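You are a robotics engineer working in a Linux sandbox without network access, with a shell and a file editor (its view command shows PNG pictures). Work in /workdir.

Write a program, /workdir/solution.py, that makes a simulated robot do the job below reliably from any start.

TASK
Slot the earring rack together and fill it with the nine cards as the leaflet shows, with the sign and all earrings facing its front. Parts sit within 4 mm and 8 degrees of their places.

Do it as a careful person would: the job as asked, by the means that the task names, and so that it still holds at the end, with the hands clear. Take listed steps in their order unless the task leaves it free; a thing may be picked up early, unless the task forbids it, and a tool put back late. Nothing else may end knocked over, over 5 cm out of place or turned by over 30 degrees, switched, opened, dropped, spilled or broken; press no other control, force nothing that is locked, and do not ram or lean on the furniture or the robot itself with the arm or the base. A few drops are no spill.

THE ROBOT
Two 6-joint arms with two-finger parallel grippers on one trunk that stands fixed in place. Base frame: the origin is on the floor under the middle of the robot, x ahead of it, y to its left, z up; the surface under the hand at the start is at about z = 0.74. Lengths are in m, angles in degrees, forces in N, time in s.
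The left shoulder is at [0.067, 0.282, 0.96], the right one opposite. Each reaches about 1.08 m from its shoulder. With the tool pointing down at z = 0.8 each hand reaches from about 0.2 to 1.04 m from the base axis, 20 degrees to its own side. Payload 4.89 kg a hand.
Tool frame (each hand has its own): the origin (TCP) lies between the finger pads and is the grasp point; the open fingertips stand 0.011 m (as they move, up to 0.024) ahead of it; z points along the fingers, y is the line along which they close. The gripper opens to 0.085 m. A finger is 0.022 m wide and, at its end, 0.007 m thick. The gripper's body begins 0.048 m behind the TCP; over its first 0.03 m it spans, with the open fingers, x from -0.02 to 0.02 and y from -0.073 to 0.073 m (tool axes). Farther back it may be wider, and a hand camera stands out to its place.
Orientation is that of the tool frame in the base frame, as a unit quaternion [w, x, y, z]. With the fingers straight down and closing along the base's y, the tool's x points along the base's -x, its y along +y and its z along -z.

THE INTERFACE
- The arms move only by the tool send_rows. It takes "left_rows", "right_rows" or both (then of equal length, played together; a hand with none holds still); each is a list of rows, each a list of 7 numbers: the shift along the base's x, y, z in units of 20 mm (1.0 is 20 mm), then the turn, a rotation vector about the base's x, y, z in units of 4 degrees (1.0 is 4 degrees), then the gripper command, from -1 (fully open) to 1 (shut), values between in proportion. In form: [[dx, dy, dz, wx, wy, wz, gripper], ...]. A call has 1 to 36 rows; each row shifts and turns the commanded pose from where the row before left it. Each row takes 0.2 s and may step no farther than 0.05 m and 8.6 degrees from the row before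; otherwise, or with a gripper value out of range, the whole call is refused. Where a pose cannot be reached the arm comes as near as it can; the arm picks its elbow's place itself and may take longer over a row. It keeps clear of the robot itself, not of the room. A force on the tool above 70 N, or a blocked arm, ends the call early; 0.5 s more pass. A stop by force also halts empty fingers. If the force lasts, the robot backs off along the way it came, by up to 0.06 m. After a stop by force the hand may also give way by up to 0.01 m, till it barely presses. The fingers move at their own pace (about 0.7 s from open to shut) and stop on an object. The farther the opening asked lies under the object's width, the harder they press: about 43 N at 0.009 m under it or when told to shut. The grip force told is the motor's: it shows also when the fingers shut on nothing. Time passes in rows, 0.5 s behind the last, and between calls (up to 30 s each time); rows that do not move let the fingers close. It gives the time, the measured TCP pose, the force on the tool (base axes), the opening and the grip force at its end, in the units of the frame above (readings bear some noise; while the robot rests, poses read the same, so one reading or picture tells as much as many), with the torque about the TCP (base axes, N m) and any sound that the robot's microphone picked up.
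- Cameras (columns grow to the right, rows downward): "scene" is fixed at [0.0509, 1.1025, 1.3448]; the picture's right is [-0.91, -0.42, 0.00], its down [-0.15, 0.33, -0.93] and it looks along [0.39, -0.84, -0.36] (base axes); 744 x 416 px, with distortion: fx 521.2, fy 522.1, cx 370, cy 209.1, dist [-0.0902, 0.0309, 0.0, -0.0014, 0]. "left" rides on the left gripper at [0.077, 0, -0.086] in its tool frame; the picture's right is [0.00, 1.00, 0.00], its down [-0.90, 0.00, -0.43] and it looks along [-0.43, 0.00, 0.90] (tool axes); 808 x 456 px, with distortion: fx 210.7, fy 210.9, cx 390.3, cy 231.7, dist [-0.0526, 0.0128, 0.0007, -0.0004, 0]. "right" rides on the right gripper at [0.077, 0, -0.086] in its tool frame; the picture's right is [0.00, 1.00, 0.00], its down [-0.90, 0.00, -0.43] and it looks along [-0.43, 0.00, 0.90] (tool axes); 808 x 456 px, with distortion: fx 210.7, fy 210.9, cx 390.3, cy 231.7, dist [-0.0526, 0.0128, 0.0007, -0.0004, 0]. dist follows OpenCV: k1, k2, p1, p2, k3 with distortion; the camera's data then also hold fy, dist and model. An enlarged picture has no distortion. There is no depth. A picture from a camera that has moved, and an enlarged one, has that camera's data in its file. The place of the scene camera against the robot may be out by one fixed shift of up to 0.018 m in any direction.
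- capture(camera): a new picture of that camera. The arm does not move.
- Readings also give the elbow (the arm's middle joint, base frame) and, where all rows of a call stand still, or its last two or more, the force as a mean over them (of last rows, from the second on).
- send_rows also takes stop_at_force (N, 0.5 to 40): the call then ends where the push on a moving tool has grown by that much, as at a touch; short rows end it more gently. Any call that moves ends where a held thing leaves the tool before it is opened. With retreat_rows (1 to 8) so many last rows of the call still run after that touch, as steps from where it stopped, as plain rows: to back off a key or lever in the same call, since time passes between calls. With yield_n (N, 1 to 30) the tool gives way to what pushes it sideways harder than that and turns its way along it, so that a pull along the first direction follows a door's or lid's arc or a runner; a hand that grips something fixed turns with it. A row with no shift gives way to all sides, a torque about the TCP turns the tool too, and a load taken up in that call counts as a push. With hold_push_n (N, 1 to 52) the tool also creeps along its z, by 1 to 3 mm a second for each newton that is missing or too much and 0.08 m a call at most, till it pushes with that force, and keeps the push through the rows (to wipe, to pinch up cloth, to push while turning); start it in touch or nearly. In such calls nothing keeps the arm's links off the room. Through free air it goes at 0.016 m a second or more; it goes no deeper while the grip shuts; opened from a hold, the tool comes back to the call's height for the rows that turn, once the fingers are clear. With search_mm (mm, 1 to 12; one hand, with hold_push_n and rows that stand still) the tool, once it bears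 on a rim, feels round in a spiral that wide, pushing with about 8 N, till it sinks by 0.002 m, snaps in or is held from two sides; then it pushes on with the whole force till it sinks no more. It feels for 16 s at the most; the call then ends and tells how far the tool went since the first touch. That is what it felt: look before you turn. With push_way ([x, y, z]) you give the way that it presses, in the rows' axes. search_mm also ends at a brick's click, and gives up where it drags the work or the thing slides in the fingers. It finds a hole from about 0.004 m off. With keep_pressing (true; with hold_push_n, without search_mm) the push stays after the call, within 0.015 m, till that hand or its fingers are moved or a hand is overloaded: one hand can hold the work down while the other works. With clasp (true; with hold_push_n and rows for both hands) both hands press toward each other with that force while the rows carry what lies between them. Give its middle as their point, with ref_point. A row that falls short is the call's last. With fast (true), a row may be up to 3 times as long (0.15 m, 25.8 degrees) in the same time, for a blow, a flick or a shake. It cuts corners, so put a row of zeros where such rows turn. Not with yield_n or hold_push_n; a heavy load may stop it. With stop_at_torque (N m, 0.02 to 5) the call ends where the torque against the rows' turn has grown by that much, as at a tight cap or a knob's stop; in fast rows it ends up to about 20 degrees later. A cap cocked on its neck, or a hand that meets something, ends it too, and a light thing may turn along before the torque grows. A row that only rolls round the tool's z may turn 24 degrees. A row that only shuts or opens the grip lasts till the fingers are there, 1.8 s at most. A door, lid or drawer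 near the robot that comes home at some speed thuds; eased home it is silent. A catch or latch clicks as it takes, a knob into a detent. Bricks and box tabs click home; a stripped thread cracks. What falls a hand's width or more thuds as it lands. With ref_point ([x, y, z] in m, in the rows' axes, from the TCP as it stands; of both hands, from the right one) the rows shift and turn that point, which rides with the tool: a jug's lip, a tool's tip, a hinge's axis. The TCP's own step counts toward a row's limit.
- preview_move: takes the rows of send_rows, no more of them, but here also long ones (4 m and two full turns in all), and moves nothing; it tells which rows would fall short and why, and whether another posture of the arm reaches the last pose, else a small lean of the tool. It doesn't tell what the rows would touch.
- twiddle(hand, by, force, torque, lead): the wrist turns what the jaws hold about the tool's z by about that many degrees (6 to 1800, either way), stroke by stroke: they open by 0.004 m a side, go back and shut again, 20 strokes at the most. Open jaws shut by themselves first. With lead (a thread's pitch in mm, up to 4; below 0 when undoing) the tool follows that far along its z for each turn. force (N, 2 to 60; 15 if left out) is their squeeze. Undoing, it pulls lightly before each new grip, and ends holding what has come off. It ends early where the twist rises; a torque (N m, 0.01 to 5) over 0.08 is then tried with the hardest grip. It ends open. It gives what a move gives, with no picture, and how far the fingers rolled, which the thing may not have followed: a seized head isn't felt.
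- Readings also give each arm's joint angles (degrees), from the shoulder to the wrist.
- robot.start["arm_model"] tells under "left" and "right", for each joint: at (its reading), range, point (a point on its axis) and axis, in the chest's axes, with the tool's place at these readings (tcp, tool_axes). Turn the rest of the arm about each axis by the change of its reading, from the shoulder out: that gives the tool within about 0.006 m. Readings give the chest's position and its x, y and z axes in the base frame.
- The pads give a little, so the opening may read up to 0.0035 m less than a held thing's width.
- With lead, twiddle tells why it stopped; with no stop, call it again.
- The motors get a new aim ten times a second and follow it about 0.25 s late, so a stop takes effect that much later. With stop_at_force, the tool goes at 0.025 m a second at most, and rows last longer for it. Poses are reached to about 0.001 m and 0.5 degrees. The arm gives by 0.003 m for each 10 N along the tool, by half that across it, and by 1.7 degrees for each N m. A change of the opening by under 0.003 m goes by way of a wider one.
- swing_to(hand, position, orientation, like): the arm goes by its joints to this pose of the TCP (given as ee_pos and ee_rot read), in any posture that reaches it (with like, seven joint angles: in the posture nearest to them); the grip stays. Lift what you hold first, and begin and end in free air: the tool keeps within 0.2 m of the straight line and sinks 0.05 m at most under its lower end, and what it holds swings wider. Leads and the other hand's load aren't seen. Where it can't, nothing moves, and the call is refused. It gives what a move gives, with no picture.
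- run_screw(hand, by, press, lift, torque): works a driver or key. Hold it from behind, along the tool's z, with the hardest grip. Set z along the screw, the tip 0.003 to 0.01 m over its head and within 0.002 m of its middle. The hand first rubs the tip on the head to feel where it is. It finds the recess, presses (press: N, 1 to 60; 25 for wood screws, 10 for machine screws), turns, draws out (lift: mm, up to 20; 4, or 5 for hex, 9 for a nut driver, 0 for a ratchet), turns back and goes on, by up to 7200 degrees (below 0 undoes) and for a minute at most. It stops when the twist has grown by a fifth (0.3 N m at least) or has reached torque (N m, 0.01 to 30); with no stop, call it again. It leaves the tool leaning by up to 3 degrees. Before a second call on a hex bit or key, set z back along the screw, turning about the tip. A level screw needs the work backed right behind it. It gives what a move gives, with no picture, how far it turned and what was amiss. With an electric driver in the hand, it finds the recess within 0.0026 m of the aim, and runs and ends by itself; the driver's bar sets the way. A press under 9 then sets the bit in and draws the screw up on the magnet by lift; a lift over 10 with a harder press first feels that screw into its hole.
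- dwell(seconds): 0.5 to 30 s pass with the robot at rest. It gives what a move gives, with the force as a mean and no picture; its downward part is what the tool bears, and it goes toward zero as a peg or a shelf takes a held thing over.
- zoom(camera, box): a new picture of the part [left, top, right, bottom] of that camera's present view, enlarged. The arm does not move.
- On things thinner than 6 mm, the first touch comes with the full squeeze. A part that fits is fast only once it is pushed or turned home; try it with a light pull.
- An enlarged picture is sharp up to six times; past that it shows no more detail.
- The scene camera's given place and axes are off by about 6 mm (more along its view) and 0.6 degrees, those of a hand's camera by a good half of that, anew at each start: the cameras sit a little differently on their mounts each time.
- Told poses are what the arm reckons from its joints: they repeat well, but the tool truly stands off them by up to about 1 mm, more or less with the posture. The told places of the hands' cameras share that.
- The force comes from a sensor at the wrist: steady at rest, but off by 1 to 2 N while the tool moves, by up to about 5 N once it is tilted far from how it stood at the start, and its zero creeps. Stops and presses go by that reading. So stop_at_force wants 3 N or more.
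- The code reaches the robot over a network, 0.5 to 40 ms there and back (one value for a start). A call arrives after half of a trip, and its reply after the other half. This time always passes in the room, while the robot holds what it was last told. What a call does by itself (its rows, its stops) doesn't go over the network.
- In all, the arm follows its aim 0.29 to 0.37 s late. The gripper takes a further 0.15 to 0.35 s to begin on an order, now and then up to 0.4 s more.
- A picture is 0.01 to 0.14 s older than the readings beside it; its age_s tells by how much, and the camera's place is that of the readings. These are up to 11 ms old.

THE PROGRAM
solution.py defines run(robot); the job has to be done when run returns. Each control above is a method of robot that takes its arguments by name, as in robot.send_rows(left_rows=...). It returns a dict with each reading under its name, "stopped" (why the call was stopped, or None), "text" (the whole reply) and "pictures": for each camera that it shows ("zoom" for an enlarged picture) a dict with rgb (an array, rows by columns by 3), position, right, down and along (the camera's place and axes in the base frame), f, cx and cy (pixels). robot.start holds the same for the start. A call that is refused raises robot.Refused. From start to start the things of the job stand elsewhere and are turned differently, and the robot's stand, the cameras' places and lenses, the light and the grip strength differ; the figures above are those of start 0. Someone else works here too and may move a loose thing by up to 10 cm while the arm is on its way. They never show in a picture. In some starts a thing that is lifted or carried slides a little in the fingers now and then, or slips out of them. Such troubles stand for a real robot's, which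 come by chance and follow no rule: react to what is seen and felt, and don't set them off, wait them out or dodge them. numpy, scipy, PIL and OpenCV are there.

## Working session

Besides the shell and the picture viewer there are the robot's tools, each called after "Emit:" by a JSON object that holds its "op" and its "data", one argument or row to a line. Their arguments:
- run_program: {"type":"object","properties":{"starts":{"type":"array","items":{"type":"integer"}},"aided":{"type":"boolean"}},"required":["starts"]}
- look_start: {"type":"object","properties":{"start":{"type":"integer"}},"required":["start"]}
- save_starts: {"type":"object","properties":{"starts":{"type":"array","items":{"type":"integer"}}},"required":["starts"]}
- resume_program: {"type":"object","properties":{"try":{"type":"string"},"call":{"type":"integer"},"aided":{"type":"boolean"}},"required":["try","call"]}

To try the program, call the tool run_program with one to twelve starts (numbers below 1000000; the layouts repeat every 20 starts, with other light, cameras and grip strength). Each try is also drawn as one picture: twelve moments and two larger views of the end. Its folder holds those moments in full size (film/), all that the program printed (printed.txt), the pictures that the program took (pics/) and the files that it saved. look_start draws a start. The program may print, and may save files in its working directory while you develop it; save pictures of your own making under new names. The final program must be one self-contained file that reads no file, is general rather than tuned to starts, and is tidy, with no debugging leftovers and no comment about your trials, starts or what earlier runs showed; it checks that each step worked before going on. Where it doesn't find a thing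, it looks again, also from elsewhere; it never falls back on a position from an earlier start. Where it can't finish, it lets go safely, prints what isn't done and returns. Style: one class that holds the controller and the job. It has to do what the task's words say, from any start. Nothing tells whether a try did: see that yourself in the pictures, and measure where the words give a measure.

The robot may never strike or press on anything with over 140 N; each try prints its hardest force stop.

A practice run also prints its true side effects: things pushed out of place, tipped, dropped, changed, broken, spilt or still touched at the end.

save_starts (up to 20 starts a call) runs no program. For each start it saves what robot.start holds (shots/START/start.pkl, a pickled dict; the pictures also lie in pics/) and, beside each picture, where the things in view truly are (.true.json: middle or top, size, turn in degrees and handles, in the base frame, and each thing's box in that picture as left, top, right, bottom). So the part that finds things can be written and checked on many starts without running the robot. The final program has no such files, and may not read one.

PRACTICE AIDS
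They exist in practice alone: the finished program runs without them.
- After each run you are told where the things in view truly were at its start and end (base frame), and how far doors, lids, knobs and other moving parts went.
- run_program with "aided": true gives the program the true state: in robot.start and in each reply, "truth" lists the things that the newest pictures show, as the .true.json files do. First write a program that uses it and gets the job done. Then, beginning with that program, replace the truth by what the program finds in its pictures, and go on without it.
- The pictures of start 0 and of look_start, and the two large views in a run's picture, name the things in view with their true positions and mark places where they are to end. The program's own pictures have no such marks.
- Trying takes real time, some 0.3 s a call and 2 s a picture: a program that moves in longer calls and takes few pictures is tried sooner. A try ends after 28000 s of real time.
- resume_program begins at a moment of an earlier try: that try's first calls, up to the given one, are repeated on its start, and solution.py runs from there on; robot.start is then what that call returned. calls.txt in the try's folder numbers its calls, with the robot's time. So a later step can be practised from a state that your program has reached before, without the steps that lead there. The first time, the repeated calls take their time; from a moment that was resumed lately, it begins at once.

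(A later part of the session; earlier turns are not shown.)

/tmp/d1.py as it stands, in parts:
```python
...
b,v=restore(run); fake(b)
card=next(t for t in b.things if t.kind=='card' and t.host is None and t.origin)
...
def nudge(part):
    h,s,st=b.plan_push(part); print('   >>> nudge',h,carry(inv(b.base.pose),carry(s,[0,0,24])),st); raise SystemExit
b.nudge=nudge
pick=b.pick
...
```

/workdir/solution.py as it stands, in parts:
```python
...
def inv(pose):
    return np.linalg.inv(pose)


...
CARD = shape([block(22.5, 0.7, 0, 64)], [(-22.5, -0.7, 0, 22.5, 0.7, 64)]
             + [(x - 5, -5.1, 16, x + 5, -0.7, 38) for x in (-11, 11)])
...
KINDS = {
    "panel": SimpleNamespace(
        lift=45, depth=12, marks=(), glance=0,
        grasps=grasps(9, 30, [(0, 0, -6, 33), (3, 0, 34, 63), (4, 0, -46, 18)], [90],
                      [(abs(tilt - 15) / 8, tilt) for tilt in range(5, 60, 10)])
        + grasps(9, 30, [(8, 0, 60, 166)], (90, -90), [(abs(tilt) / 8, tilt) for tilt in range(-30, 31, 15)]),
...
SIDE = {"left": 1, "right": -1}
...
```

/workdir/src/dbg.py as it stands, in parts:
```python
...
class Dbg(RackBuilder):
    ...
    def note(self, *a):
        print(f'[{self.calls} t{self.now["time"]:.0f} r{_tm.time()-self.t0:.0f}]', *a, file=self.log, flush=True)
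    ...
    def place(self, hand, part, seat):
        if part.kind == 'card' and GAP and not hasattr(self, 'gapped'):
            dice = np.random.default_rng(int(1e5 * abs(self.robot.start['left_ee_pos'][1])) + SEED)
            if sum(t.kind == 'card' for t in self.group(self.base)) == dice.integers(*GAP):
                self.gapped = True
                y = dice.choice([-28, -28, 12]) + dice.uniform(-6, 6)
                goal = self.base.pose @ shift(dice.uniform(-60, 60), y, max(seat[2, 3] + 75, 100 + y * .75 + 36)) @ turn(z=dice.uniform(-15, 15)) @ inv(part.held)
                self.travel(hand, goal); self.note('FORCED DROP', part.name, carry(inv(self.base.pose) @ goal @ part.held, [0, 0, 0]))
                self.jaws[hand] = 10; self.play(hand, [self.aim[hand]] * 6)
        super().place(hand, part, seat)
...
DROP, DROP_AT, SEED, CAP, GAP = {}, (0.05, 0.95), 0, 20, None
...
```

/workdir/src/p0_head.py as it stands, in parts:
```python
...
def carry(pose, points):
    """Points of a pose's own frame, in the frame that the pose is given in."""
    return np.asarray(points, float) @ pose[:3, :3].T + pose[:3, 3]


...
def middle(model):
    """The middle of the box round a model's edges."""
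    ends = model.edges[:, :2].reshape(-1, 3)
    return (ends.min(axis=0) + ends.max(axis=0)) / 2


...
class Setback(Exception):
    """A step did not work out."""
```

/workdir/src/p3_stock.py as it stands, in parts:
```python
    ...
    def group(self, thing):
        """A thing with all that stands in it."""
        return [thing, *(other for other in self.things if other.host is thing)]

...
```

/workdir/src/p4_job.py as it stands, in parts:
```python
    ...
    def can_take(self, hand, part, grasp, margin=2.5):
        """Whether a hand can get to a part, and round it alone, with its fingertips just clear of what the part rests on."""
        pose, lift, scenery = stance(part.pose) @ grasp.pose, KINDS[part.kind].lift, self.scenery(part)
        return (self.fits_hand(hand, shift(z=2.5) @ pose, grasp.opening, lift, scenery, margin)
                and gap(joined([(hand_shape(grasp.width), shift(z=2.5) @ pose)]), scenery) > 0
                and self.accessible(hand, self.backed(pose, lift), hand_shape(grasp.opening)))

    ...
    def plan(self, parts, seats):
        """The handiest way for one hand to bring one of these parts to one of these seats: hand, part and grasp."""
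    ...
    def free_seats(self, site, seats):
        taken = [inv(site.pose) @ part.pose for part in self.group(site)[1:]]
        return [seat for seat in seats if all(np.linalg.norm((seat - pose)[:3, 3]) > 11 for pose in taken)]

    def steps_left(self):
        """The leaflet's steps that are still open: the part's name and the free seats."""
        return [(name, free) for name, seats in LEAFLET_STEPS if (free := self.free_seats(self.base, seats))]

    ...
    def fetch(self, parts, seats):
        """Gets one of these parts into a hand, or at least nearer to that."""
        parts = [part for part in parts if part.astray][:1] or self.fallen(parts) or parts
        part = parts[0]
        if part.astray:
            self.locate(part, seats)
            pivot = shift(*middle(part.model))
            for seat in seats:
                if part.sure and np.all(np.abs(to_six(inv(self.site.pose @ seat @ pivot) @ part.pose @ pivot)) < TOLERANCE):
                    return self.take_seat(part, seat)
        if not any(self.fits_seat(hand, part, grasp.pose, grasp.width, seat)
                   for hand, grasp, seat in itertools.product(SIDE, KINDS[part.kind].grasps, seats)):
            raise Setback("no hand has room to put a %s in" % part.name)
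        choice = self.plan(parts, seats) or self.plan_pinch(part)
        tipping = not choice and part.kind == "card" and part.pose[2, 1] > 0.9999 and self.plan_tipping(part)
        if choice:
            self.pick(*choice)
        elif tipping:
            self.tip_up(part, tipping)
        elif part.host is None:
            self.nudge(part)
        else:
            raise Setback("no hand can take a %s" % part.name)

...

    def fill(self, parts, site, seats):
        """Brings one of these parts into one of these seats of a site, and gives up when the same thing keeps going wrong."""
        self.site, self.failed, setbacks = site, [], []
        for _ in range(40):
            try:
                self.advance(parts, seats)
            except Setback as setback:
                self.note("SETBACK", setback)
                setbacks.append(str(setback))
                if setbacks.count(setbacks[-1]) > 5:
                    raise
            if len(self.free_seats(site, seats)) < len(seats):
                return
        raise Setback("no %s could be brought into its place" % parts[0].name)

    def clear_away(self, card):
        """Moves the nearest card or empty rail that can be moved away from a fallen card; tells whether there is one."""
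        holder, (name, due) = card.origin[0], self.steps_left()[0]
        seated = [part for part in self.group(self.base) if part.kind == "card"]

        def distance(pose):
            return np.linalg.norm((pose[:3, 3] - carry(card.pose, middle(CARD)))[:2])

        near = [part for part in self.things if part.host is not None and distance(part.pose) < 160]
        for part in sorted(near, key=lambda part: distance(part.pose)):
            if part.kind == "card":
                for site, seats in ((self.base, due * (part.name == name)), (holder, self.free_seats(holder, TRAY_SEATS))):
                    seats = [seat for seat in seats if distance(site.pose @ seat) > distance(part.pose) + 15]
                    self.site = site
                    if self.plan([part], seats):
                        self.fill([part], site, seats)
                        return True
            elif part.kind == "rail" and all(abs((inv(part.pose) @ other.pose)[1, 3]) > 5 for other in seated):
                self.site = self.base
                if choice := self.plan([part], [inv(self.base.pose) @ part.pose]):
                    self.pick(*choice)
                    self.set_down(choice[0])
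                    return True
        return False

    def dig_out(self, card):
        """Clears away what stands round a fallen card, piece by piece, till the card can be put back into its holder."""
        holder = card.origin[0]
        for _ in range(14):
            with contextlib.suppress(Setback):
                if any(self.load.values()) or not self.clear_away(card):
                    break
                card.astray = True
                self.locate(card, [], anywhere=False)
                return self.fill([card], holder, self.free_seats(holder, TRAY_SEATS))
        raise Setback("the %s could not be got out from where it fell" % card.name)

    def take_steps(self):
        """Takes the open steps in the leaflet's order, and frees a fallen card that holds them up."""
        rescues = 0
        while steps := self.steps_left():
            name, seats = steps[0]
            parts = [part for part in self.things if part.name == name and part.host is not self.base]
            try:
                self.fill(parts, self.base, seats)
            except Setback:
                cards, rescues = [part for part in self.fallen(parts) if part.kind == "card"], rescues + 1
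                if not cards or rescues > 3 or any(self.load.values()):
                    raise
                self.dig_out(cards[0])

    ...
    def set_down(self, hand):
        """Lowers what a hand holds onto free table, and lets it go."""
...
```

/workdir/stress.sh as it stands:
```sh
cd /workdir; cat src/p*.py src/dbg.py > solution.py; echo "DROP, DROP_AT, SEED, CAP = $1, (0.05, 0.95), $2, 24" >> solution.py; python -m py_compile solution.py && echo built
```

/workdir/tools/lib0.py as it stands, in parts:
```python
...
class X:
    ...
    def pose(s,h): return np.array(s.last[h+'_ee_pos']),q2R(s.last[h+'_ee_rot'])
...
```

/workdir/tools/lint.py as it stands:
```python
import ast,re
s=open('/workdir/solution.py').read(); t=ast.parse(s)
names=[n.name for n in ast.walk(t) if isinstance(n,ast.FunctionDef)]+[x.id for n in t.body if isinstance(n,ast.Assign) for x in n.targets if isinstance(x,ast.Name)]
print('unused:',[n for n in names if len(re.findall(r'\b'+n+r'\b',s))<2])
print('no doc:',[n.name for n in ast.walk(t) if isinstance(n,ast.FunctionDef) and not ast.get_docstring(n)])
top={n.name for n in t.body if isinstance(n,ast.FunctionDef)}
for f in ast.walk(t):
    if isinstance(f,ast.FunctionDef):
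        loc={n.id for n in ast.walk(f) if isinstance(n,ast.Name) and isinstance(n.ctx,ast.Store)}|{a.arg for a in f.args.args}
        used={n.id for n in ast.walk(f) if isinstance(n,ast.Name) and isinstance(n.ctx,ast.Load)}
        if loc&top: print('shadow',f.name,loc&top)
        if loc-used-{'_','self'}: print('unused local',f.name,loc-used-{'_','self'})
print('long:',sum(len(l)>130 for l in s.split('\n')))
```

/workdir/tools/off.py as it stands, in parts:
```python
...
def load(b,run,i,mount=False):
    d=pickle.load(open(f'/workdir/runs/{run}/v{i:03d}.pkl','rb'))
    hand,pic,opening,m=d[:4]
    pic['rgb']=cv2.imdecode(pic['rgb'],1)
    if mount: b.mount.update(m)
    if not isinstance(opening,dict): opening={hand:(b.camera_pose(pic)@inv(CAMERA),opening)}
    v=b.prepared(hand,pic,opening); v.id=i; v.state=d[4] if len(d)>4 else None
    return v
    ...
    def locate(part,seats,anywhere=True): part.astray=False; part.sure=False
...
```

```bash
cd /workdir && (timeout 550 python3 /tmp/d1.py 033_start322 "card.name='brown card'; next(t for t in b.things if t.name=='brown card' and t is not card).name='black card'; seat(6); card.pose=b.base.pose@frm((40,-28,36),(0,1,0.15),(1,0,0))" 2>&1 | tail -32) & (timeout 550 python3 /tmp/d1.py 033_start331 "card.name='white card'; next(t for t in b.things if t.name=='white card' and t is not card).name='black card'; seat(3); card.pose=b.base.pose@frm((20,-10,17.1),(0,0,1),(.5,1,0))" 2>&1 | tail -32 > /tmp/o2); wait; echo; cat /tmp/o2
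```

```text
[ 40.   -28.    36.     6.7   89.82   6.7 ]
  pick left brown card [64. 32. 97.] 45
    PLACE left brown card card holder [-72. -40.   0.]
  pick left white card [64. -8. 67.] 63
    PLACE left white card card holder [-72.   0.   0.]
  pick left black card [ 64. -48.  37.] 85
    PLACE left black card card holder [-72.  40.   0.]
   >>> nudge left [ 82.39 -53.92  48.01] [ -8.54 -31.88   0.  ]
```

```bash
cd /workdir && for r in runs/03[134]_start* runs/02*_start*; do [ -f $r/log.txt ] && python3 - $r <<'P'
import sys,re
L=open(sys.argv[1]+'/log.txt').read().split('\n'); n=0; out=[]
for l in L:
    if 'NUDGE' in l: n+=1
    if 'SEATED' in l and n: out.append((l.split('SEATED')[1].split('[')[0].strip(),n)); n=0
if n: out.append(('FAIL',n))
if out: print(sys.argv[1][5:],out)
P
done
```

```text
031_start303 [('panel', 1)]
031_start307 [('white card', 2)]
031_start311 [('panel', 1), ('FAIL', 19)]
031_start314 [('black card', 1)]
033_start321 [('white card', 1)]
033_start324 [('black card', 1)]
033_start326 [('sign', 1)]
033_start330 [('sign', 3)]
033_start331 [('FAIL', 1)]
033_start335 [('FAIL', 5)]
034_start349 [('panel', 2), ('sign', 1)]
034_start355 [('black card', 2)]
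020_start27 [('white card', 2)]
021_start29 [('black card', 8)]
024_start29 [('black card', 2)]
025_start29 [('black card', 2)]
026_start115 [('white card', 1)]
028_start106 [('brown card', 2)]
028_start200 [('FAIL', 13)]
028_start218 [('white card', 6)]
```

```bash
cd /workdir && python3 - <<'P'
def sub(s,old,new):
    assert s.count(old)==1,(s.count(old),old)
    return s.replace(old,new)
s=open('src/p4_job.py').read()
a=s.index('    def clear_away'); b=s.index('    def take_steps')
s=s[:a]+'''    def movable(self, part):
        """Whether a hand can lift this part out: a card from its slot, or a rail without cards from the panels."""
        cards = [card for card in self.group(self.base) if card.kind == "card"]
        empty = part.kind == "rail" and all(abs((inv(part.pose) @ card.pose)[1, 3]) > 5 for card in cards)
        return part.host is not None and (empty or part.kind == "card") and any(
            self.can_take(hand, part, grasp) for hand, grasp in itertools.product(SIDE, KINDS[part.kind].grasps))

    def clear_away(self, card):
        """Moves the nearest movable part away from a fallen card: a card into another slot, a rail onto the table."""
        holder, (name, due) = card.origin[0], self.steps_left()[0]

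        def distance(pose):
            return np.linalg.norm((pose[:3, 3] - carry(card.pose, middle(CARD)))[:2])

        near = sorted((part for part in self.things if distance(part.pose) < 160), key=lambda part: distance(part.pose))
        for part in filter(self.movable, near):
            self.site = self.base
            if part.kind == "rail" and (choice := self.plan([part], [inv(self.base.pose) @ part.pose])):
                self.pick(*choice)
                return self.set_down(choice[0])
            for self.site, seats in ((self.base, due * (part.name == name)), (holder, self.free_seats(holder, TRAY_SEATS))):
                seats = [seat for seat in seats if distance(self.site.pose @ seat) > distance(part.pose) + 15]
                if part.kind == "card" and self.plan([part], seats):
                    return self.fill([part], self.site, seats)

    def dig_out(self, card):
        """Clears away what stands round a fallen card, piece by piece, till the card can be put back into its holder."""
        holder = card.origin[0]
        for _ in range(12):
            if any(self.load.values()):
                break
            with contextlib.suppress(Setback):
                self.clear_away(card)
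                card.astray = True
                self.locate(card, [], anywhere=False)
                return self.fill([card], holder, self.free_seats(holder, TRAY_SEATS))
        raise Setback("the %s could not be got out from where it fell" % card.name)

'''+s[b:]
s=sub(s,'''            for self.site, seats in ((self.base, due * (part.name == name)), (holder, self.free_seats(holder, TRAY_SEATS))):
                seats = [seat for seat in seats if distance(self.site.pose @ seat) > distance(part.pose) + 15]
                if part.kind == "card" and self.plan([part], seats):
                    return self.fill([part], self.site, seats)
''','''            for site, seats in ((self.base, due * (part.name == name)), (holder, self.free_seats(holder, TRAY_SEATS))):
                self.site, seats = site, [seat for seat in seats if distance(site.pose @ seat) > distance(part.pose) + 15]
                if part.kind == "card" and self.plan([part], seats):
                    return self.fill([part], site, seats)
''')
s=sub(s,'''            self.nudge(part)
        else:''','''            self.nudge(part)
            raise Setback("the %s lies where no hand gets hold of it" % part.name)
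        else:''')
s=sub(s,'if not cards or rescues > 3 or any(self.load.values()):','if not cards or rescues > 3:')
open('src/p4_job.py','w').write(s)
s=open('/tmp/d1.py').read()
s=s.replace("print('   >>> nudge',h,carry(inv(b.base.pose),carry(s,[0,0,24])),st); raise SystemExit","print('   >>> nudge',h,carry(inv(b.base.pose),carry(s,[0,0,24])),st@b.base.pose[:3,:3]); raise SystemExit if np.linalg.norm(st)>70 else Setback('x')")
open('/tmp/d1.py','w').write(s)
P
export OMP_NUM_THREADS=1; (timeout 400 python3 -u /tmp/d1.py 033_start322 "card.name='brown card'; next(t for t in b.things if t.name=='brown card' and t is not card).name='black card'; seat(6); card.pose=b.base.pose@frm((40,-28,36),(0,1,0.15),(1,0,0))" > /tmp/o1 2>&1 ) & (timeout 400 python3 -u /tmp/d1.py 033_start331 "card.name='white card'; next(t for t in b.things if t.name=='white card' and t is not card).name='black card'; seat(3); card.pose=b.base.pose@frm((20,-10,17.1),(0,0,1),(.5,1,0))" > /tmp/o2 2>&1 ); wait; uniq /tmp/o1 | cut -c1-150 | tail -40; echo; uniq /tmp/o2 | tail -40
```

```text
  pick left white card [ 0. -8. 67.] 120
    PLACE left white card card holder [0. 0. 0.]
   >>> nudge left [ 72.56 -49.85  51.4 ] [-31.38  10.22   0.  ]
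   >>> nudge left [ 75.86 -49.3   51.4 ] [-31.38  10.22   0.  ]
   >>> nudge left [ 76.04 -45.46  53.1 ] [-31.38  10.22   0.  ]
   >>> nudge left [ 84.33 -50.05  48.  ] [-31.38  10.22   0.  ]
   >>> nudge left [ 75.68 -49.67  51.4 ] [-31.38  10.22   0.  ]
   >>> nudge left [ 76.19 -43.3   53.1 ] [-31.38  10.22   0.  ]
  pick left black card [ -0. -48.  37.] 147
    PLACE left black card card holder [ 0. 40.  0.]
   >>> nudge left [ 82.95 -45.83  50.16] [-32.95   1.76   0.01]
   >>> nudge left [ 81.48 -53.05  48.01] [-31.38  10.22   0.  ]
   >>> nudge left [ 86.75 -48.14  48.  ] [-31.38  10.22   0.  ]
   >>> nudge left [ 75.8  -46.83  48.  ] [-32.95   1.76   0.01]
   >>> nudge right [ 75.52 -50.92  50.17] [-31.38  10.22   0.  ]
   >>> nudge right [ 85.9  -53.58  48.  ] [-31.38  10.22   0.  ]
  pick right rail [ 0. 32. 85.] 161
   >>> nudge left [ 81.42 -45.47  48.  ] [-62.91   3.35   0.02]
   >>> nudge right [ 81.04 -47.2   50.16] [-31.38  10.22   0.  ]
   >>> nudge right [ 73.4  -46.54  48.  ] [-32.95   1.76   0.01]
   >>> nudge right [ 77.02 -55.15  48.01] [-31.38  10.22   0.  ]
   >>> nudge right [ 82.13 -50.76  48.  ] [-31.38  10.22   0.  ]
   >>> nudge left [ 79.98 -51.82  50.17] [-31.38  10.22   0.  ]
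  pick right white card [-64.  -8.  67.] 175
    PLACE right white card card holder [72. 40.  0.]
   >>> nudge left [ 91.41 -53.7   51.4 ] [-31.38  10.22   0.  ]
   >>> nudge right [ 74.83 -56.23  50.86] [-31.38  10.22   0.  ]
   >>> nudge right [ 78.68 -48.03  50.17] [-31.38  10.22   0.  ]
   >>> nudge left [ 82.07 -51.    48.  ] [-31.38  10.22   0.  ]
   >>> nudge left [ 83.88 -46.19  50.16] [-32.95   1.76   0.01]
   >>> nudge right [ 76.67 -55.74  48.01] [-31.38  10.22   0.  ]
  pick right rail [ 0. -8. 55.] 189
   >>> nudge right [ 55.01 -57.5   48.02] [-28.55  56.16  -0.03]
   >>> nudge right [ 45.3  -53.02  48.02] [-13.04  61.63  -0.04]
   >>> nudge right [ 55.01 -57.5   48.02] [-28.55  56.16  -0.03]
  pick right black card [-64. -48.  37.] 205
    PLACE right black card card holder [72.  0.  0.]
   >>> nudge right [ 45.3  -53.02  48.02] [-13.04  61.63  -0.04]
  pick right rail [  0. -48.  25.] 220
  pick right brown card [  8. -28.  36.] 220

[ 20.   -10.    17.1   26.56 112.5  112.5 ]
  pick left black card [  0. -48.  37.] 281
    PLACE left black card card holder [-72.  40.   0.]
```

```bash
cd /workdir && python3 - <<'P'
def sub(s,old,new):
    assert s.count(old)==1,(s.count(old),old)
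    return s.replace(old,new)
s=open('src/p4_job.py').read()
s=sub(s,'def fill(self, parts, site, seats):','def fill(self, parts, site, seats, patience=5):')
s=sub(s,'setbacks.count(setbacks[-1]) > 5','setbacks.count(setbacks[-1]) > patience')
s=sub(s,'return self.fill([card], holder, self.free_seats(holder, TRAY_SEATS))','return self.fill([card], holder, self.free_seats(holder, TRAY_SEATS), patience=2)')
s=sub(s,'''        for _ in range(12):
            if any(self.load.values()):
                break
            with contextlib.suppress(Setback):
                self.clear_away(card)
                card.astray = True
                self.locate(card, [], anywhere=False)
''','''        for _ in range(14):
            with contextlib.suppress(Setback):
                if not any(self.load.values()):
                    self.clear_away(card)
                    card.astray = True
                    self.locate(card, [], anywhere=False)
''')
open('src/p4_job.py','w').write(s)
P
grep -n "def dig_out" -A14 src/p4_job.py
```

```text
551:    def dig_out(self, card):
552-        """Clears away what stands round a fallen card, piece by piece, till the card can be put back into its holder."""
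553-        holder = card.origin[0]
554-        for _ in range(14):
555-            with contextlib.suppress(Setback):
556-                if not any(self.load.values()):
557-                    self.clear_away(card)
558-                    card.astray = True
559-                    self.locate(card, [], anywhere=False)
560-                return self.fill([card], holder, self.free_seats(holder, TRAY_SEATS), patience=2)
561-        raise Setback("the %s could not be got out from where it fell" % card.name)
562-
563-    def take_steps(self):
564-        """Takes the open steps in the leaflet's order, and frees a fallen card that holds them up."""
565-        rescues = 0
```

```bash
cd /workdir && python3 - <<'P'
def sub(s,old,new):
    assert s.count(old)==1,(s.count(old),old)
    return s.replace(old,new)
s=open('src/p4_job.py').read()
s=sub(s,'''            with contextlib.suppress(Setback):
                if not any(self.load.values()):
                    self.clear_away(card)
                    card.astray = True
                    self.locate(card, [], anywhere=False)
''','''            if any(self.load.values()):
                break
            with contextlib.suppress(Setback):
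                self.clear_away(card)
                card.astray = True
                self.locate(card, [], anywhere=False)
''')
open('src/p4_job.py','w').write(s)
s=open('src/dbg.py').read()
s=sub(s,'''    def fill(self, parts, site, seats):
        self.steps = 0; self.note('FILL', parts[0].name, site.name, len(seats))
        try: super().fill(parts, site, seats)
''','''    gapped = None
    def fill(self, parts, site, seats, patience=5):
        if self.gapped is not None and sum(t.kind == 'card' for t in self.group(self.base)) > self.gapped: raise Exception('TEST DONE')
        if GAP and _tm.time() - self.t0 > 2100: raise Exception('TEST TIMEOUT')
        self.steps = 0; self.note('FILL', parts[0].name, site.name, len(seats))
        try: super().fill(parts, site, seats, patience)
''')
s=sub(s,"not hasattr(self, 'gapped')","self.gapped is None")
s=sub(s,"self.gapped = True","self.gapped = sum(t.kind == 'card' for t in self.group(self.base))")
open('src/dbg.py','w').write(s)
P
cat > gap.sh <<'P'
cd /workdir; cat src/p*.py src/dbg.py > solution.py; echo "GAP, SEED = $1, $2" >> solution.py; python -m py_compile solution.py && echo built
P
sh gap.sh "(1,5)" 1; python3 - <<'P'
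import numpy as np,pickle
for s in (501,506,512,517):
    pass
P
python3 tools/lint.py | tail -5
```

```text
built
unused: []
no doc: ['shift', 'to_six', 'inv', 'unit', 'heading', 'grid', 'rectangle', 'solid', 'corners', 'run', 'finish', '__init__', 'opening', 'go', 'set_jaws', 'travel', 'parking', 'park', 'camera_pose', 'group_model', 'shift_group', 'withdrawn', 'free_seats', '__init__', 'note', 'prepared', 'state', 'fit', 'play', 'watch_truth', 'calibrate', 'pick', 'tip_up', 'take_seat', 'fill', 'locate', 'set_down', 'place', 'assemble', 'advance', 'follow', 'at', 'attempt', 'base_at', 'residuals', 'roomy', 'distance', 'send_rows']
unused local follow {'n'}
long: 15
```

Emit:
{"op": "run_program", "data": {
  "starts": [501,506,512,517],
  "aided": true
}}

```text
start 501: the program ran to its end; ended at 1083 s after 369 calls; force stops 0; side effects: none; picture: runs/036_start501/film.png
truly, at the start (base frame, m): rack base middle [0.606, -0.118, 0.749], turned 179.0 degrees; stepped side panel middle [0.951, 0.159, 0.846], turned -125.0 degrees; stepped side panel middle [0.919, 0.115, 0.846], turned -125.0 degrees; slotted rail middle [0.55, -0.426, 0.751], turned -77.0 degrees; black earring card middle [0.644, 0.143, 0.779], turned -108.0 degrees; black earring card middle [0.659, 0.062, 0.779], turned -108.0 degrees; black earring card middle [0.742, 0.187, 0.779], turned -108.0 degrees; slotted rail middle [0.649, -0.39, 0.751], turned -90.0 degrees; white earring card middle [0.666, 0.212, 0.779], turned -108.0 degrees; white earring card middle [0.682, 0.131, 0.779], turned -108.0 degrees; white earring card middle [0.697, 0.05, 0.779], turned -108.0 degrees; slotted rail middle [0.727, -0.44, 0.751], turned -90.0 degrees; brown earring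 card middle [0.621, 0.075, 0.779], turned -108.0 degrees; brown earring card middle [0.704, 0.199, 0.779], turned -108.0 degrees; brown earring card middle [0.72, 0.118, 0.779], turned -108.0 degrees; green sign middle [0.804, -0.346, 0.769], turned -90.0 degrees
truly, at the end (base frame, m): rack base middle [0.606, -0.118, 0.749], turned 179.0 degrees; stepped side panel middle [0.521, -0.117, 0.846], turned 179.0 degrees; stepped side panel middle [0.691, -0.119, 0.846], turned 179.0 degrees; slotted rail middle [0.607, -0.07, 0.782], turned 179.0 degrees; black earring card middle [0.608, -0.067, 0.815], turned 179.0 degrees; black earring card middle [0.671, -0.067, 0.815], turned 179.0 degrees; black earring card middle [0.742, 0.187, 0.779], turned -108.0 degrees; slotted rail middle [0.606, -0.11, 0.812], turned 179.0 degrees; white earring card middle [0.666, 0.212, 0.779], turned -108.0 degrees; white earring card middle [0.682, 0.131, 0.779], turned -108.0 degrees; white earring card middle [0.697, 0.05, 0.779], turned -108.0 degrees; slotted rail middle [0.606, -0.15, 0.842], turned 179.0 degrees; brown earring card middle [0.621, 0.075, 0.779], turned -108.0 degrees; brown earring card middle [0.704, 0.199, 0.779], turned -108.0 degrees; brown earring card middle [0.72, 0.118, 0.779], turned -108.0 degrees; green sign middle [0.804, -0.346, 0.769], turned -90.0 degrees
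GAVE UP black card not found (skipped) call 232
Not finished: TEST DONE. Not in place: black card, white card, brown card, sign.
t 1082.8 pics 123 real 1160

start 506: the program ran to its end; ended at 1809 s after 520 calls; force stops 0; side effects: none; picture: runs/036_start506/film.png
truly, at the start (base frame, m): rack base middle [0.575, 0.014, 0.749], turned 52.0 degrees; stepped side panel middle [0.791, 0.259, 0.846], turned -84.0 degrees; stepped side panel middle [0.797, 0.205, 0.846], turned -84.0 degrees; slotted rail middle [0.516, -0.295, 0.751], turned 107.0 degrees; black earring card middle [0.507, 0.303, 0.779], turned -110.0 degrees; black earring card middle [0.519, 0.222, 0.779], turned -110.0 degrees; black earring card middle [0.607, 0.343, 0.779], turned -110.0 degrees; slotted rail middle [0.627, -0.272, 0.751], turned -93.0 degrees; white earring card middle [0.531, 0.371, 0.779], turned -110.0 degrees; white earring card middle [0.544, 0.29, 0.779], turned -110.0 degrees; white earring card middle [0.557, 0.208, 0.779], turned -110.0 degrees; slotted rail middle [0.695, -0.274, 0.751], turned -94.0 degrees; brown earring card middle [0.482, 0.236, 0.779], turned -110.0 degrees; brown earring card middle [0.569, 0.357, 0.779], turned -110.0 degrees; brown earring card middle [0.582, 0.276, 0.779], turned -110.0 degrees; green sign middle [0.777, -0.145, 0.769], turned -91.0 degrees
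truly, at the end (base frame, m): rack base middle [0.575, 0.014, 0.749], turned 52.0 degrees; stepped side panel middle [0.627, 0.081, 0.846], turned 52.0 degrees; stepped side panel middle [0.523, -0.053, 0.846], turned 52.0 degrees; slotted rail middle [0.613, -0.015, 0.782], turned 52.0 degrees; black earring card middle [0.506, 0.303, 0.779], turned -110.0 degrees; black earring card middle [0.607, 0.343, 0.779], turned -110.0 degrees; black earring card middle [0.607, 0.002, 0.789], turned 50.0 degrees; slotted rail middle [0.401, -0.159, 0.752], turned -128.0 degrees; white earring card middle [0.531, 0.371, 0.779], turned -110.0 degrees; white earring card middle [0.544, 0.29, 0.779], turned -110.0 degrees; white earring card middle [0.557, 0.208, 0.779], turned -110.0 degrees; slotted rail middle [0.581, 0.009, 0.812], turned -128.0 degrees; brown earring card middle [0.482, 0.236, 0.779], turned -110.0 degrees; brown earring card middle [0.569, 0.357, 0.779], turned -110.0 degrees; brown earring card middle [0.582, 0.276, 0.779], turned -110.0 degrees; green sign middle [0.777, -0.145, 0.769], turned -91.0 degrees
GAVE UP black card no hand gets at the black card call 199
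Not finished: the black card could not be got out from where it fell. Not in place: rail, black card, white card, brown card, sign.
t 1808.8 pics 205 real 1961

start 512: the program ran to its end; ended at 1867 s after 544 calls; force stops 0; side effects: none; picture: runs/036_start512/film.png
truly, at the start (base frame, m): rack base middle [0.723, -0.046, 0.749], turned 14.0 degrees; stepped side panel middle [0.843, 0.212, 0.846], turned -113.0 degrees; stepped side panel middle [0.822, 0.162, 0.846], turned -113.0 degrees; slotted rail middle [0.473, -0.398, 0.751], turned -45.0 degrees; black earring card middle [0.566, 0.219, 0.779], turned -91.0 degrees; black earring card middle [0.604, 0.146, 0.779], turned -91.0 degrees; black earring card middle [0.647, 0.289, 0.779], turned -91.0 degrees; slotted rail middle [0.652, -0.337, 0.751], turned -90.0 degrees; white earring card middle [0.567, 0.291, 0.779], turned -91.0 degrees; white earring card middle [0.606, 0.218, 0.779], turned -91.0 degrees; white earring card middle [0.644, 0.145, 0.779], turned -91.0 degrees; slotted rail middle [0.493, -0.142, 0.751], turned -71.0 degrees; brown earring card middle [0.564, 0.147, 0.779], turned -91.0 degrees; brown earring card middle [0.607, 0.29, 0.779], turned -91.0 degrees; brown earring card middle [0.646, 0.217, 0.779], turned -91.0 degrees; green sign middle [0.808, -0.402, 0.769], turned -104.0 degrees
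truly, at the end (base frame, m): rack base middle [0.71, -0.048, 0.749], turned 16.0 degrees; stepped side panel middle [0.624, -0.073, 0.846], turned 16.0 degrees; stepped side panel middle [0.792, -0.024, 0.846], turned 16.0 degrees; slotted rail middle [0.401, 0.118, 0.752], turned 14.0 degrees; black earring card middle [0.565, 0.22, 0.779], turned -91.0 degrees; black earring card middle [0.647, 0.288, 0.779], turned -91.0 degrees; black earring card middle [0.644, 0.145, 0.779], turned -91.0 degrees; slotted rail middle [0.402, -0.079, 0.752], turned -166.0 degrees; white earring card middle [0.567, 0.291, 0.779], turned -91.0 degrees; white earring card middle [0.605, 0.218, 0.779], turned -91.0 degrees; white earring card middle [0.61, 0.143, 0.784], turned 89.0 degrees; slotted rail middle [0.481, 0.041, 0.752], turned -166.0 degrees; brown earring card middle [0.563, 0.147, 0.779], turned -91.0 degrees; brown earring card middle [0.607, 0.29, 0.779], turned -91.0 degrees; brown earring card middle [0.645, 0.217, 0.779], turned -91.0 degrees; green sign middle [0.808, -0.402, 0.769], turned -104.0 degrees
GAVE UP white card not found (skipped) call 219
GAVE UP white card not found (skipped) call 313
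GAVE UP white card no hand gets at the white card call 333
GAVE UP white card no hand gets at the white card call 353
GAVE UP white card no hand gets at the white card call 379
GAVE UP white card not found (skipped) call 532
Not finished: TEST TIMEOUT. Not in place: rail, black card, white card, brown card, sign.
t 1866.7 pics 181 real 2154

start 517: the program ran to its end; ended at 2102 s after 620 calls; force stops 0; side effects: none; picture: runs/036_start517/film.png
truly, at the start (base frame, m): rack base middle [0.639, -0.022, 0.749], turned 176.0 degrees; stepped side panel middle [0.815, 0.18, 0.846], turned -89.0 degrees; stepped side panel middle [0.816, 0.126, 0.846], turned -89.0 degrees; slotted rail middle [0.519, -0.296, 0.751], turned -88.0 degrees; black earring card middle [0.563, 0.238, 0.779], turned -79.0 degrees; black earring card middle [0.615, 0.175, 0.779], turned -79.0 degrees; black earring card middle [0.628, 0.324, 0.779], turned -79.0 degrees; slotted rail middle [0.585, -0.297, 0.751], turned 85.0 degrees; white earring card middle [0.55, 0.309, 0.779], turned -79.0 degrees; white earring card middle [0.602, 0.246, 0.779], turned -79.0 degrees; white earring card middle [0.655, 0.182, 0.779], turned -79.0 degrees; slotted rail middle [0.666, -0.309, 0.751], turned -105.0 degrees; brown earring card middle [0.576, 0.168, 0.779], turned -79.0 degrees; brown earring card middle [0.589, 0.316, 0.779], turned -79.0 degrees; brown earring card middle [0.641, 0.253, 0.779], turned -79.0 degrees; green sign middle [0.758, -0.309, 0.769], turned -89.0 degrees
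truly, at the end (base frame, m): rack base middle [0.64, -0.022, 0.749], turned 176.0 degrees; stepped side panel middle [0.555, -0.017, 0.846], turned 176.0 degrees; stepped side panel middle [0.724, -0.028, 0.846], turned 176.0 degrees; slotted rail middle [0.643, 0.025, 0.782], turned 176.0 degrees; black earring card middle [0.629, 0.323, 0.779], turned -80.0 degrees; black earring card middle [0.708, 0.025, 0.815], turned 176.0 degrees; black earring card middle [0.564, 0.239, 0.779], turned -80.0 degrees; slotted rail middle [0.4, 0.082, 0.752], turned -4.0 degrees; white earring card middle [0.55, 0.31, 0.779], turned -80.0 degrees; white earring card middle [0.626, 0.011, 0.789], turned 176.0 degrees; white earring card middle [0.704, -0.015, 0.845], turned 176.0 degrees; slotted rail middle [0.64, -0.015, 0.812], turned 176.0 degrees; brown earring card middle [0.576, 0.168, 0.779], turned -80.0 degrees; brown earring card middle [0.59, 0.317, 0.779], turned -80.0 degrees; brown earring card middle [0.642, 0.253, 0.779], turned -80.0 degrees; green sign middle [0.758, -0.309, 0.769], turned -89.0 degrees
GAVE UP white card not found (skipped) call 228
GAVE UP white card the white card lies where no hand gets hold of it call 342
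GAVE UP white card no hand gets at the white card call 372
GAVE UP white card not found (skipped) call 441
GAVE UP white card no hand gets at the white card call 469
GAVE UP white card not found (skipped) call 521
Not finished: TEST TIMEOUT. Not in place: rail, black card, white card, brown card, sign.
t 2102.0 pics 216 real 2365
```

```bash
cd /workdir; for r in 501 506; do echo == $r; awk '/FORCED/{f=1} f' runs/036_start$r/log.txt | grep -v "  fit\|  play\|held\|VERIFY\|LOAD\|error\|TURNS\|File\|~~\|^  *[a-z]\|TEXT" | cut -c1-200 | uniq -f3 | head -60; done
```

```text
== 501
[209 t579 r603] FORCED DROP black card [ 44.54 -28.35 114.74]
[211 t582 r605]   TRUTH black earring card [560. -85. 790.] 173.0 6
[211 t582 r605] SETBACK the black card slipped out of the fingers
[222 t614 r652] HUNT black card [(0.22, 0.72, array([560., -89., 790.])), (0.11, 0.46, array([560., -90., 776.])), (0.09, 0.4, array([560., -84., 782.]))] 0.8200499475002289
[232 t660 r722] HUNT black card [(0.1, 0.82, array([560., -89., 790.])), (0.1, 0.69, array([563., -85., 791.])), (0.09, 0.61, array([565., -83., 788.]))] 0.8200499475002289
[232 t660 r722] SETBACK the black card was not found again
[232 t660 r722] SETBACK not found (skipped)
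[232 t660 r722] GAVE UP black card not found (skipped)
[232 t660 r725] PICK rail [ 605.7  -150.73  831.54] right tip [0. 0. 7.] z [-0.17  0.   -0.98] w 22 world z [-0.17  0.   -0.99]
[237 t701 r749] SET_DOWN rail
[241 t715 r761]   TRUTH slotted rail [401.  81. 752.] 179.0 0
[252 t743 r810] HUNT black card [(0.11, 0.77, array([560., -89., 790.])), (0.1, 0.67, array([560., -85., 790.])), (0.1, 0.61, array([560., -85., 789.]))] 0.7385550787954619
[262 t792 r864] HUNT black card [(0.08, 0.45, array([708.,  68., 771.])), (0.07, 0.39, array([688.,  41., 803.])), (0.07, 0.35, array([693.,  49., 787.]))] 0.7385550787954619
[262 t792 r865] PICK rail [ 605.94 -110.72  801.49] right tip [0. 0. 7.] z [ 0.  0. -1.] w 22 world z [ 0.  0. -1.]
[267 t828 r890] SET_DOWN rail
[271 t843 r905]   TRUTH slotted rail [401.   1. 752.] 180.0 0
[282 t870 r947] HUNT black card [(0.39, 0.77, array([560., -89., 791.])), (0.26, 0.6, array([560., -85., 790.])), (0.2, 0.53, array([560., -85., 796.]))] 1.0542189876238504
[282 t870 r948] LOCATE black card [559.76 -88.98 791.09] y [-0.11 -0.99  0.1 ] z [0.01 0.1  0.99] False False
[282 t870 r948] FILL black card card holder 4
[282 t870 r948] PICK black card [559.31 -92.18 759.26] right tip [ 0.  0. 50.] z [-0.  0. -1.] w 1.4 world z [-0.01 -0.1  -0.99]
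[291 t917 r983] EXAMINE black card 0.81 [-1.05 -0.54  1.2   0.48 -0.38  0.89]
[303 t947 r1017] pressed [-0.29 -0.68 10.41 -0.51 -0.13 -0.18]
[304 t950 r1020] pressed [-0.45 -0.81 10.31 -0.44 -0.04 -0.18]
[305 t952 r1024] pressed [-0.92 -0.65 10.21 -0.44 -0.04 -0.18]
[315 t963 r1041] pressed [ 0.53  1.13 -1.28  0.44 -0.22 -0.1 ]
[315 t963 r1041] SEATED black card card holder [72.  0.  0.]
[318 t966 r1045] FILL rail base 2
[318 t966 r1046] PICK rail [400.73  -0.39 740.02] right tip [0. 0. 7.] z [ 0.  0. -1.] w 22 world z [-0.  0. -1.]
[331 t995 r1073] pressed [ 0.45 -0.3   0.84 -0.22 -0.03  0.05]
[331 t995 r1073] SEATED rail base [ 0. -8. 55.]
[334 t998 r1076] FILL rail base 2
[334 t998 r1076] PICK rail [400.39  79.77 739.8 ] right tip [0. 0. 7.] z [-0.17  0.   -0.98] w 22 world z [-0.17  0.01 -0.98]
[349 t1037 r1114] pressed [ 0.26 -0.03 -0.1  -0.06  0.04 -0.19]
[349 t1037 r1114] SEATED rail base [ 0. 32. 85.]
[352 t1040 r1117] FILL black card base 2
[352 t1040 r1118] PICK black card [661.88  60.69 747.5 ] right tip [ 0.  0. 50.] z [-0.  0. -1.] w 1.4 world z [ 0.03 -0.01 -1.  ]
[364 t1070 r1150] pressed [-0.28 -0.26 -0.32  0.01  0.09  0.06]
[364 t1070 r1150] SEATED black card base [  0. -48.  37.]
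[365 t1071 r1151]   TRUTH black earring card [608. -67. 815.] 179.0 1
[367 t1073 r1154] Traceback (most recent call last):
                                                                                                       ^^^^^^^^^^^^^^^^^^^^^^^^^^^^
== 506
[185 t445 r453] FORCED DROP black card [ 10.4  -27.66 115.25]
[187 t448 r455]   TRUTH black earring card [607.   2. 790.] 50.0 6
[187 t448 r455] SETBACK the black card slipped out of the fingers
[199 t481 r504] HUNT black card [(0.21, 0.85, array([605.,   3., 790.])), (0.18, 0.71, array([606.,   1., 790.])), (0.1, 0.42, array([609.,   1., 795.]))] 0.9093830926077706
[199 t481 r504] LOCATE black card [605.42   2.65 789.83] y [-0.76  0.65  0.11] z [ 0.08 -0.07  0.99] False False
[199 t481 r508] SETBACK no hand gets at the black card
[199 t481 r528] GAVE UP black card no hand gets at the black card
[199 t481 r528] FILL black card base 1
[199 t481 r528] PICK black card [612.55 -16.99 783.1 ] right tip [ 0.  0. 50.] z [ 0.  0. -1.] w 1.4 world z [-0.03  0.02 -1.  ]
[214 t545 r581] pressed [ 0.86  0.36 10.43  0.2  -0.27 -0.1 ]
[215 t550 r590] pressed [-0.12 -0.47  0.43  0.09  0.04  0.41]
[215 t550 r590] SEATED black card base [-64. -48.  37.]
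[216 t552 r592]   TRUTH black earring card [576. -68. 815.] 53.0 0
[229 t585 r641] HUNT black card [(0.16, 0.78, array([605.,   3., 790.]))] 0.8046149397597594
[239 t629 r702] HUNT black card [(0.17, 0.67, array([ 753., -129.,  801.])), (0.17, 0.67, array([ 766., -134.,  778.])), (0.17, 0.67, array([ 762., -135.,  786.]))] 0.8046149397597594
[239 t629 r705] FILL black card card holder 6
[239 t629 r707] PICK black card [651.77  33.65 782.89] left tip [ 0.  0. 50.] z [ 0.  0. -1.] w 1.4 world z [-0.03  0.02 -1.  ]
[254 t694 r760] pressed [-0.58  0.07  0.19  0.11 -0.04  0.36]
[254 t694 r760] SEATED black card card holder [-72.  40.   0.]
[269 t735 r819] HUNT black card [(0.16, 0.72, array([605.,   3., 791.])), (0.17, 0.71, array([606.,   2., 791.])), (0.12, 0.58, array([606.,   0., 798.]))] 0.7560514513143274
[279 t784 r885] HUNT black card [(0.35, 0.79, array([609., 341., 778.])), (0.21, 0.65, array([ 762., -123.,  786.])), (0.18, 0.66, array([ 762., -137.,  787.]))] 0.7560514513143274
[279 t784 r886] PICK rail [549.24  32.19 830.49] left tip [0. 0. 7.] z [-0.17  0.   -0.98] w 22 world z [-0.1  -0.14 -0.98]
[284 t821 r910] SET_DOWN rail
[288 t834 r923]   TRUTH slotted rail [ 401. -159.  752.] -128.0 0
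[299 t864 r970] HUNT black card [(0.16, 0.63, array([606.,  -1., 793.])), (0.13, 0.63, array([606.,   2., 793.])), (0.1, 0.65, array([606.,   1., 797.]))] 0.6737806805255223
[309 t911 r1019] HUNT black card [(0.17, 0.79, array([ 759., -135.,  789.])), (0.16, 0.72, array([ 759., -122.,  793.])), (0.18, 0.63, array([ 762., -129.,  787.]))] 0.7744754020984356
[309 t911 r1020] PICK rail [580.93   7.56 800.49] left tip [0. 0. 7.] z [ 0.  0. -1.] w 22 world z [ 0. -0. -1.]
[313 t940 r1038] FILL black card card holder 4
[313 t940 r1038] PICK black card [573.05 -67.69 782.6 ] left tip [ 0.  0. 50.] z [ 0.  0. -1.] w 1.4 world z [-0.02  0.02 -1.  ]
[330 t981 r1081] pressed [ 0.53 -0.24 -0.07 -0.19 -0.24 -0.16]
[330 t981 r1081] SEATED black card card holder [  0. -40.   0.]
[345 t1022 r1145] HUNT black card [(0.19, 0.74, array([605.,   3., 790.])), (0.15, 0.58, array([606.,   4., 796.])), (0.16, 0.55, array([606.,   1., 790.]))] 0.8036911277728672
[355 t1069 r1193] HUNT black card [(0.18, 0.74, array([ 760., -119.,  792.])), (0.2, 0.7, array([ 760., -121.,  788.])), (0.19, 0.63, array([ 762., -128.,  785.]))] 0.8036911277728672
[365 t1116 r1243] HUNT black card [(0.18, 0.65, array([606.,   3., 791.])), (0.16, 0.65, array([606.,   1., 791.])), (0.15, 0.54, array([608.,   2., 790.]))] 0.7172469070729087
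[375 t1160 r1309] HUNT black card [(0.35, 0.63, array([609., 341., 778.])), (0.16, 0.75, array([ 760., -119.,  790.])), (0.15, 0.71, array([ 761., -128.,  787.]))] 0.7172469070729087
[385 t1206 r1356] HUNT black card [(0.19, 0.68, array([605.,   3., 789.])), (0.14, 0.57, array([608.,   2., 790.])), (0.12, 0.56, array([605.,   3., 787.]))] 0.7455979494086231
[395 t1248 r1410] HUNT black card [(0.19, 0.68, array([ 760., -122.,  789.])), (0.2, 0.6, array([ 759., -107.,  791.])), (0.17, 0.61, array([ 760., -127.,  789.]))] 0.7455979494086231
[405 t1297 r1456] HUNT black card [(0.16, 0.75, array([605.,   2., 790.])), (0.17, 0.61, array([606.,   0., 790.])), (0.13, 0.5, array([606.,   4., 798.]))] 0.7815104915414537
[415 t1342 r1499] HUNT black card [(0.35, 0.64, array([609., 341., 778.])), (0.19, 0.7, array([ 762., -128.,  787.])), (0.2, 0.65, array([ 760., -113.,  790.]))] 0.7815104915414537
[425 t1387 r1541] HUNT black card [(0.2, 0.75, array([605.,   3., 789.])), (0.16, 0.73, array([605.,   3., 789.])), (0.12, 0.62, array([606.,   0., 789.]))] 0.8114797478339758
[435 t1430 r1582] HUNT black card [(0.19, 0.74, array([ 759., -114.,  792.])), (0.16, 0.75, array([ 761., -119.,  788.])), (0.16, 0.74, array([ 758., -126.,  794.]))] 0.8114797478339758
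[445 t1475 r1626] HUNT black card [(0.2, 0.68, array([605.,   3., 790.])), (0.18, 0.59, array([606.,   1., 790.])), (0.14, 0.59, array([606.,   4., 797.]))] 0.7549439335363151
[455 t1518 r1668] HUNT black card [(0.35, 0.61, array([609., 341., 778.])), (0.18, 0.72, array([ 761., -122.,  789.])), (0.16, 0.63, array([ 765., -124.,  780.]))] 0.7549439335363151
[465 t1564 r1713] HUNT black card [(0.18, 0.7, array([605.,   3., 789.])), (0.11, 0.69, array([605.,   3., 789.])), (0.18, 0.46, array([606.,  -2., 792.]))] 0.7594530017752397
[475 t1605 r1758] HUNT black card [(0.17, 0.7, array([ 760., -122.,  789.])), (0.19, 0.67, array([ 761., -122.,  789.])), (0.17, 0.6, array([ 753., -102.,  806.]))] 0.7594530017752397
[488 t1662 r1815] HUNT black card [(0.2, 0.71, array([605.,   2., 790.])), (0.15, 0.56, array([606.,   0., 792.])), (0.09, 0.61, array([607.,  -3., 788.]))] 0.7882010222867478
[498 t1707 r1857] HUNT black card [(0.35, 0.62, array([609., 341., 778.])), (0.18, 0.69, array([ 759., -123.,  791.])), (0.19, 0.66, array([ 759., -120.,  791.]))] 0.7882010222867478
[508 t1748 r1899] HUNT black card [(0.18, 0.72, array([605.,   3., 789.])), (0.17, 0.61, array([606.,   1., 791.])), (0.15, 0.62, array([606.,   4., 796.]))] 0.7695132490382137
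[518 t1786 r1943] HUNT black card [(0.35, 0.62, array([609., 341., 778.])), (0.17, 0.71, array([ 760., -111.,  791.])), (0.16, 0.7, array([ 760., -113.,  790.]))] 0.7695132490382137
[518 t1786 r1943] Traceback (most recent call last):
<run_path>.Setback: no hand gets at the black card

During handling of the above exception, another exception occurred:

Traceback (most recent call last):
<run_path>.Setback: the black card could not be got out from where it fell
```

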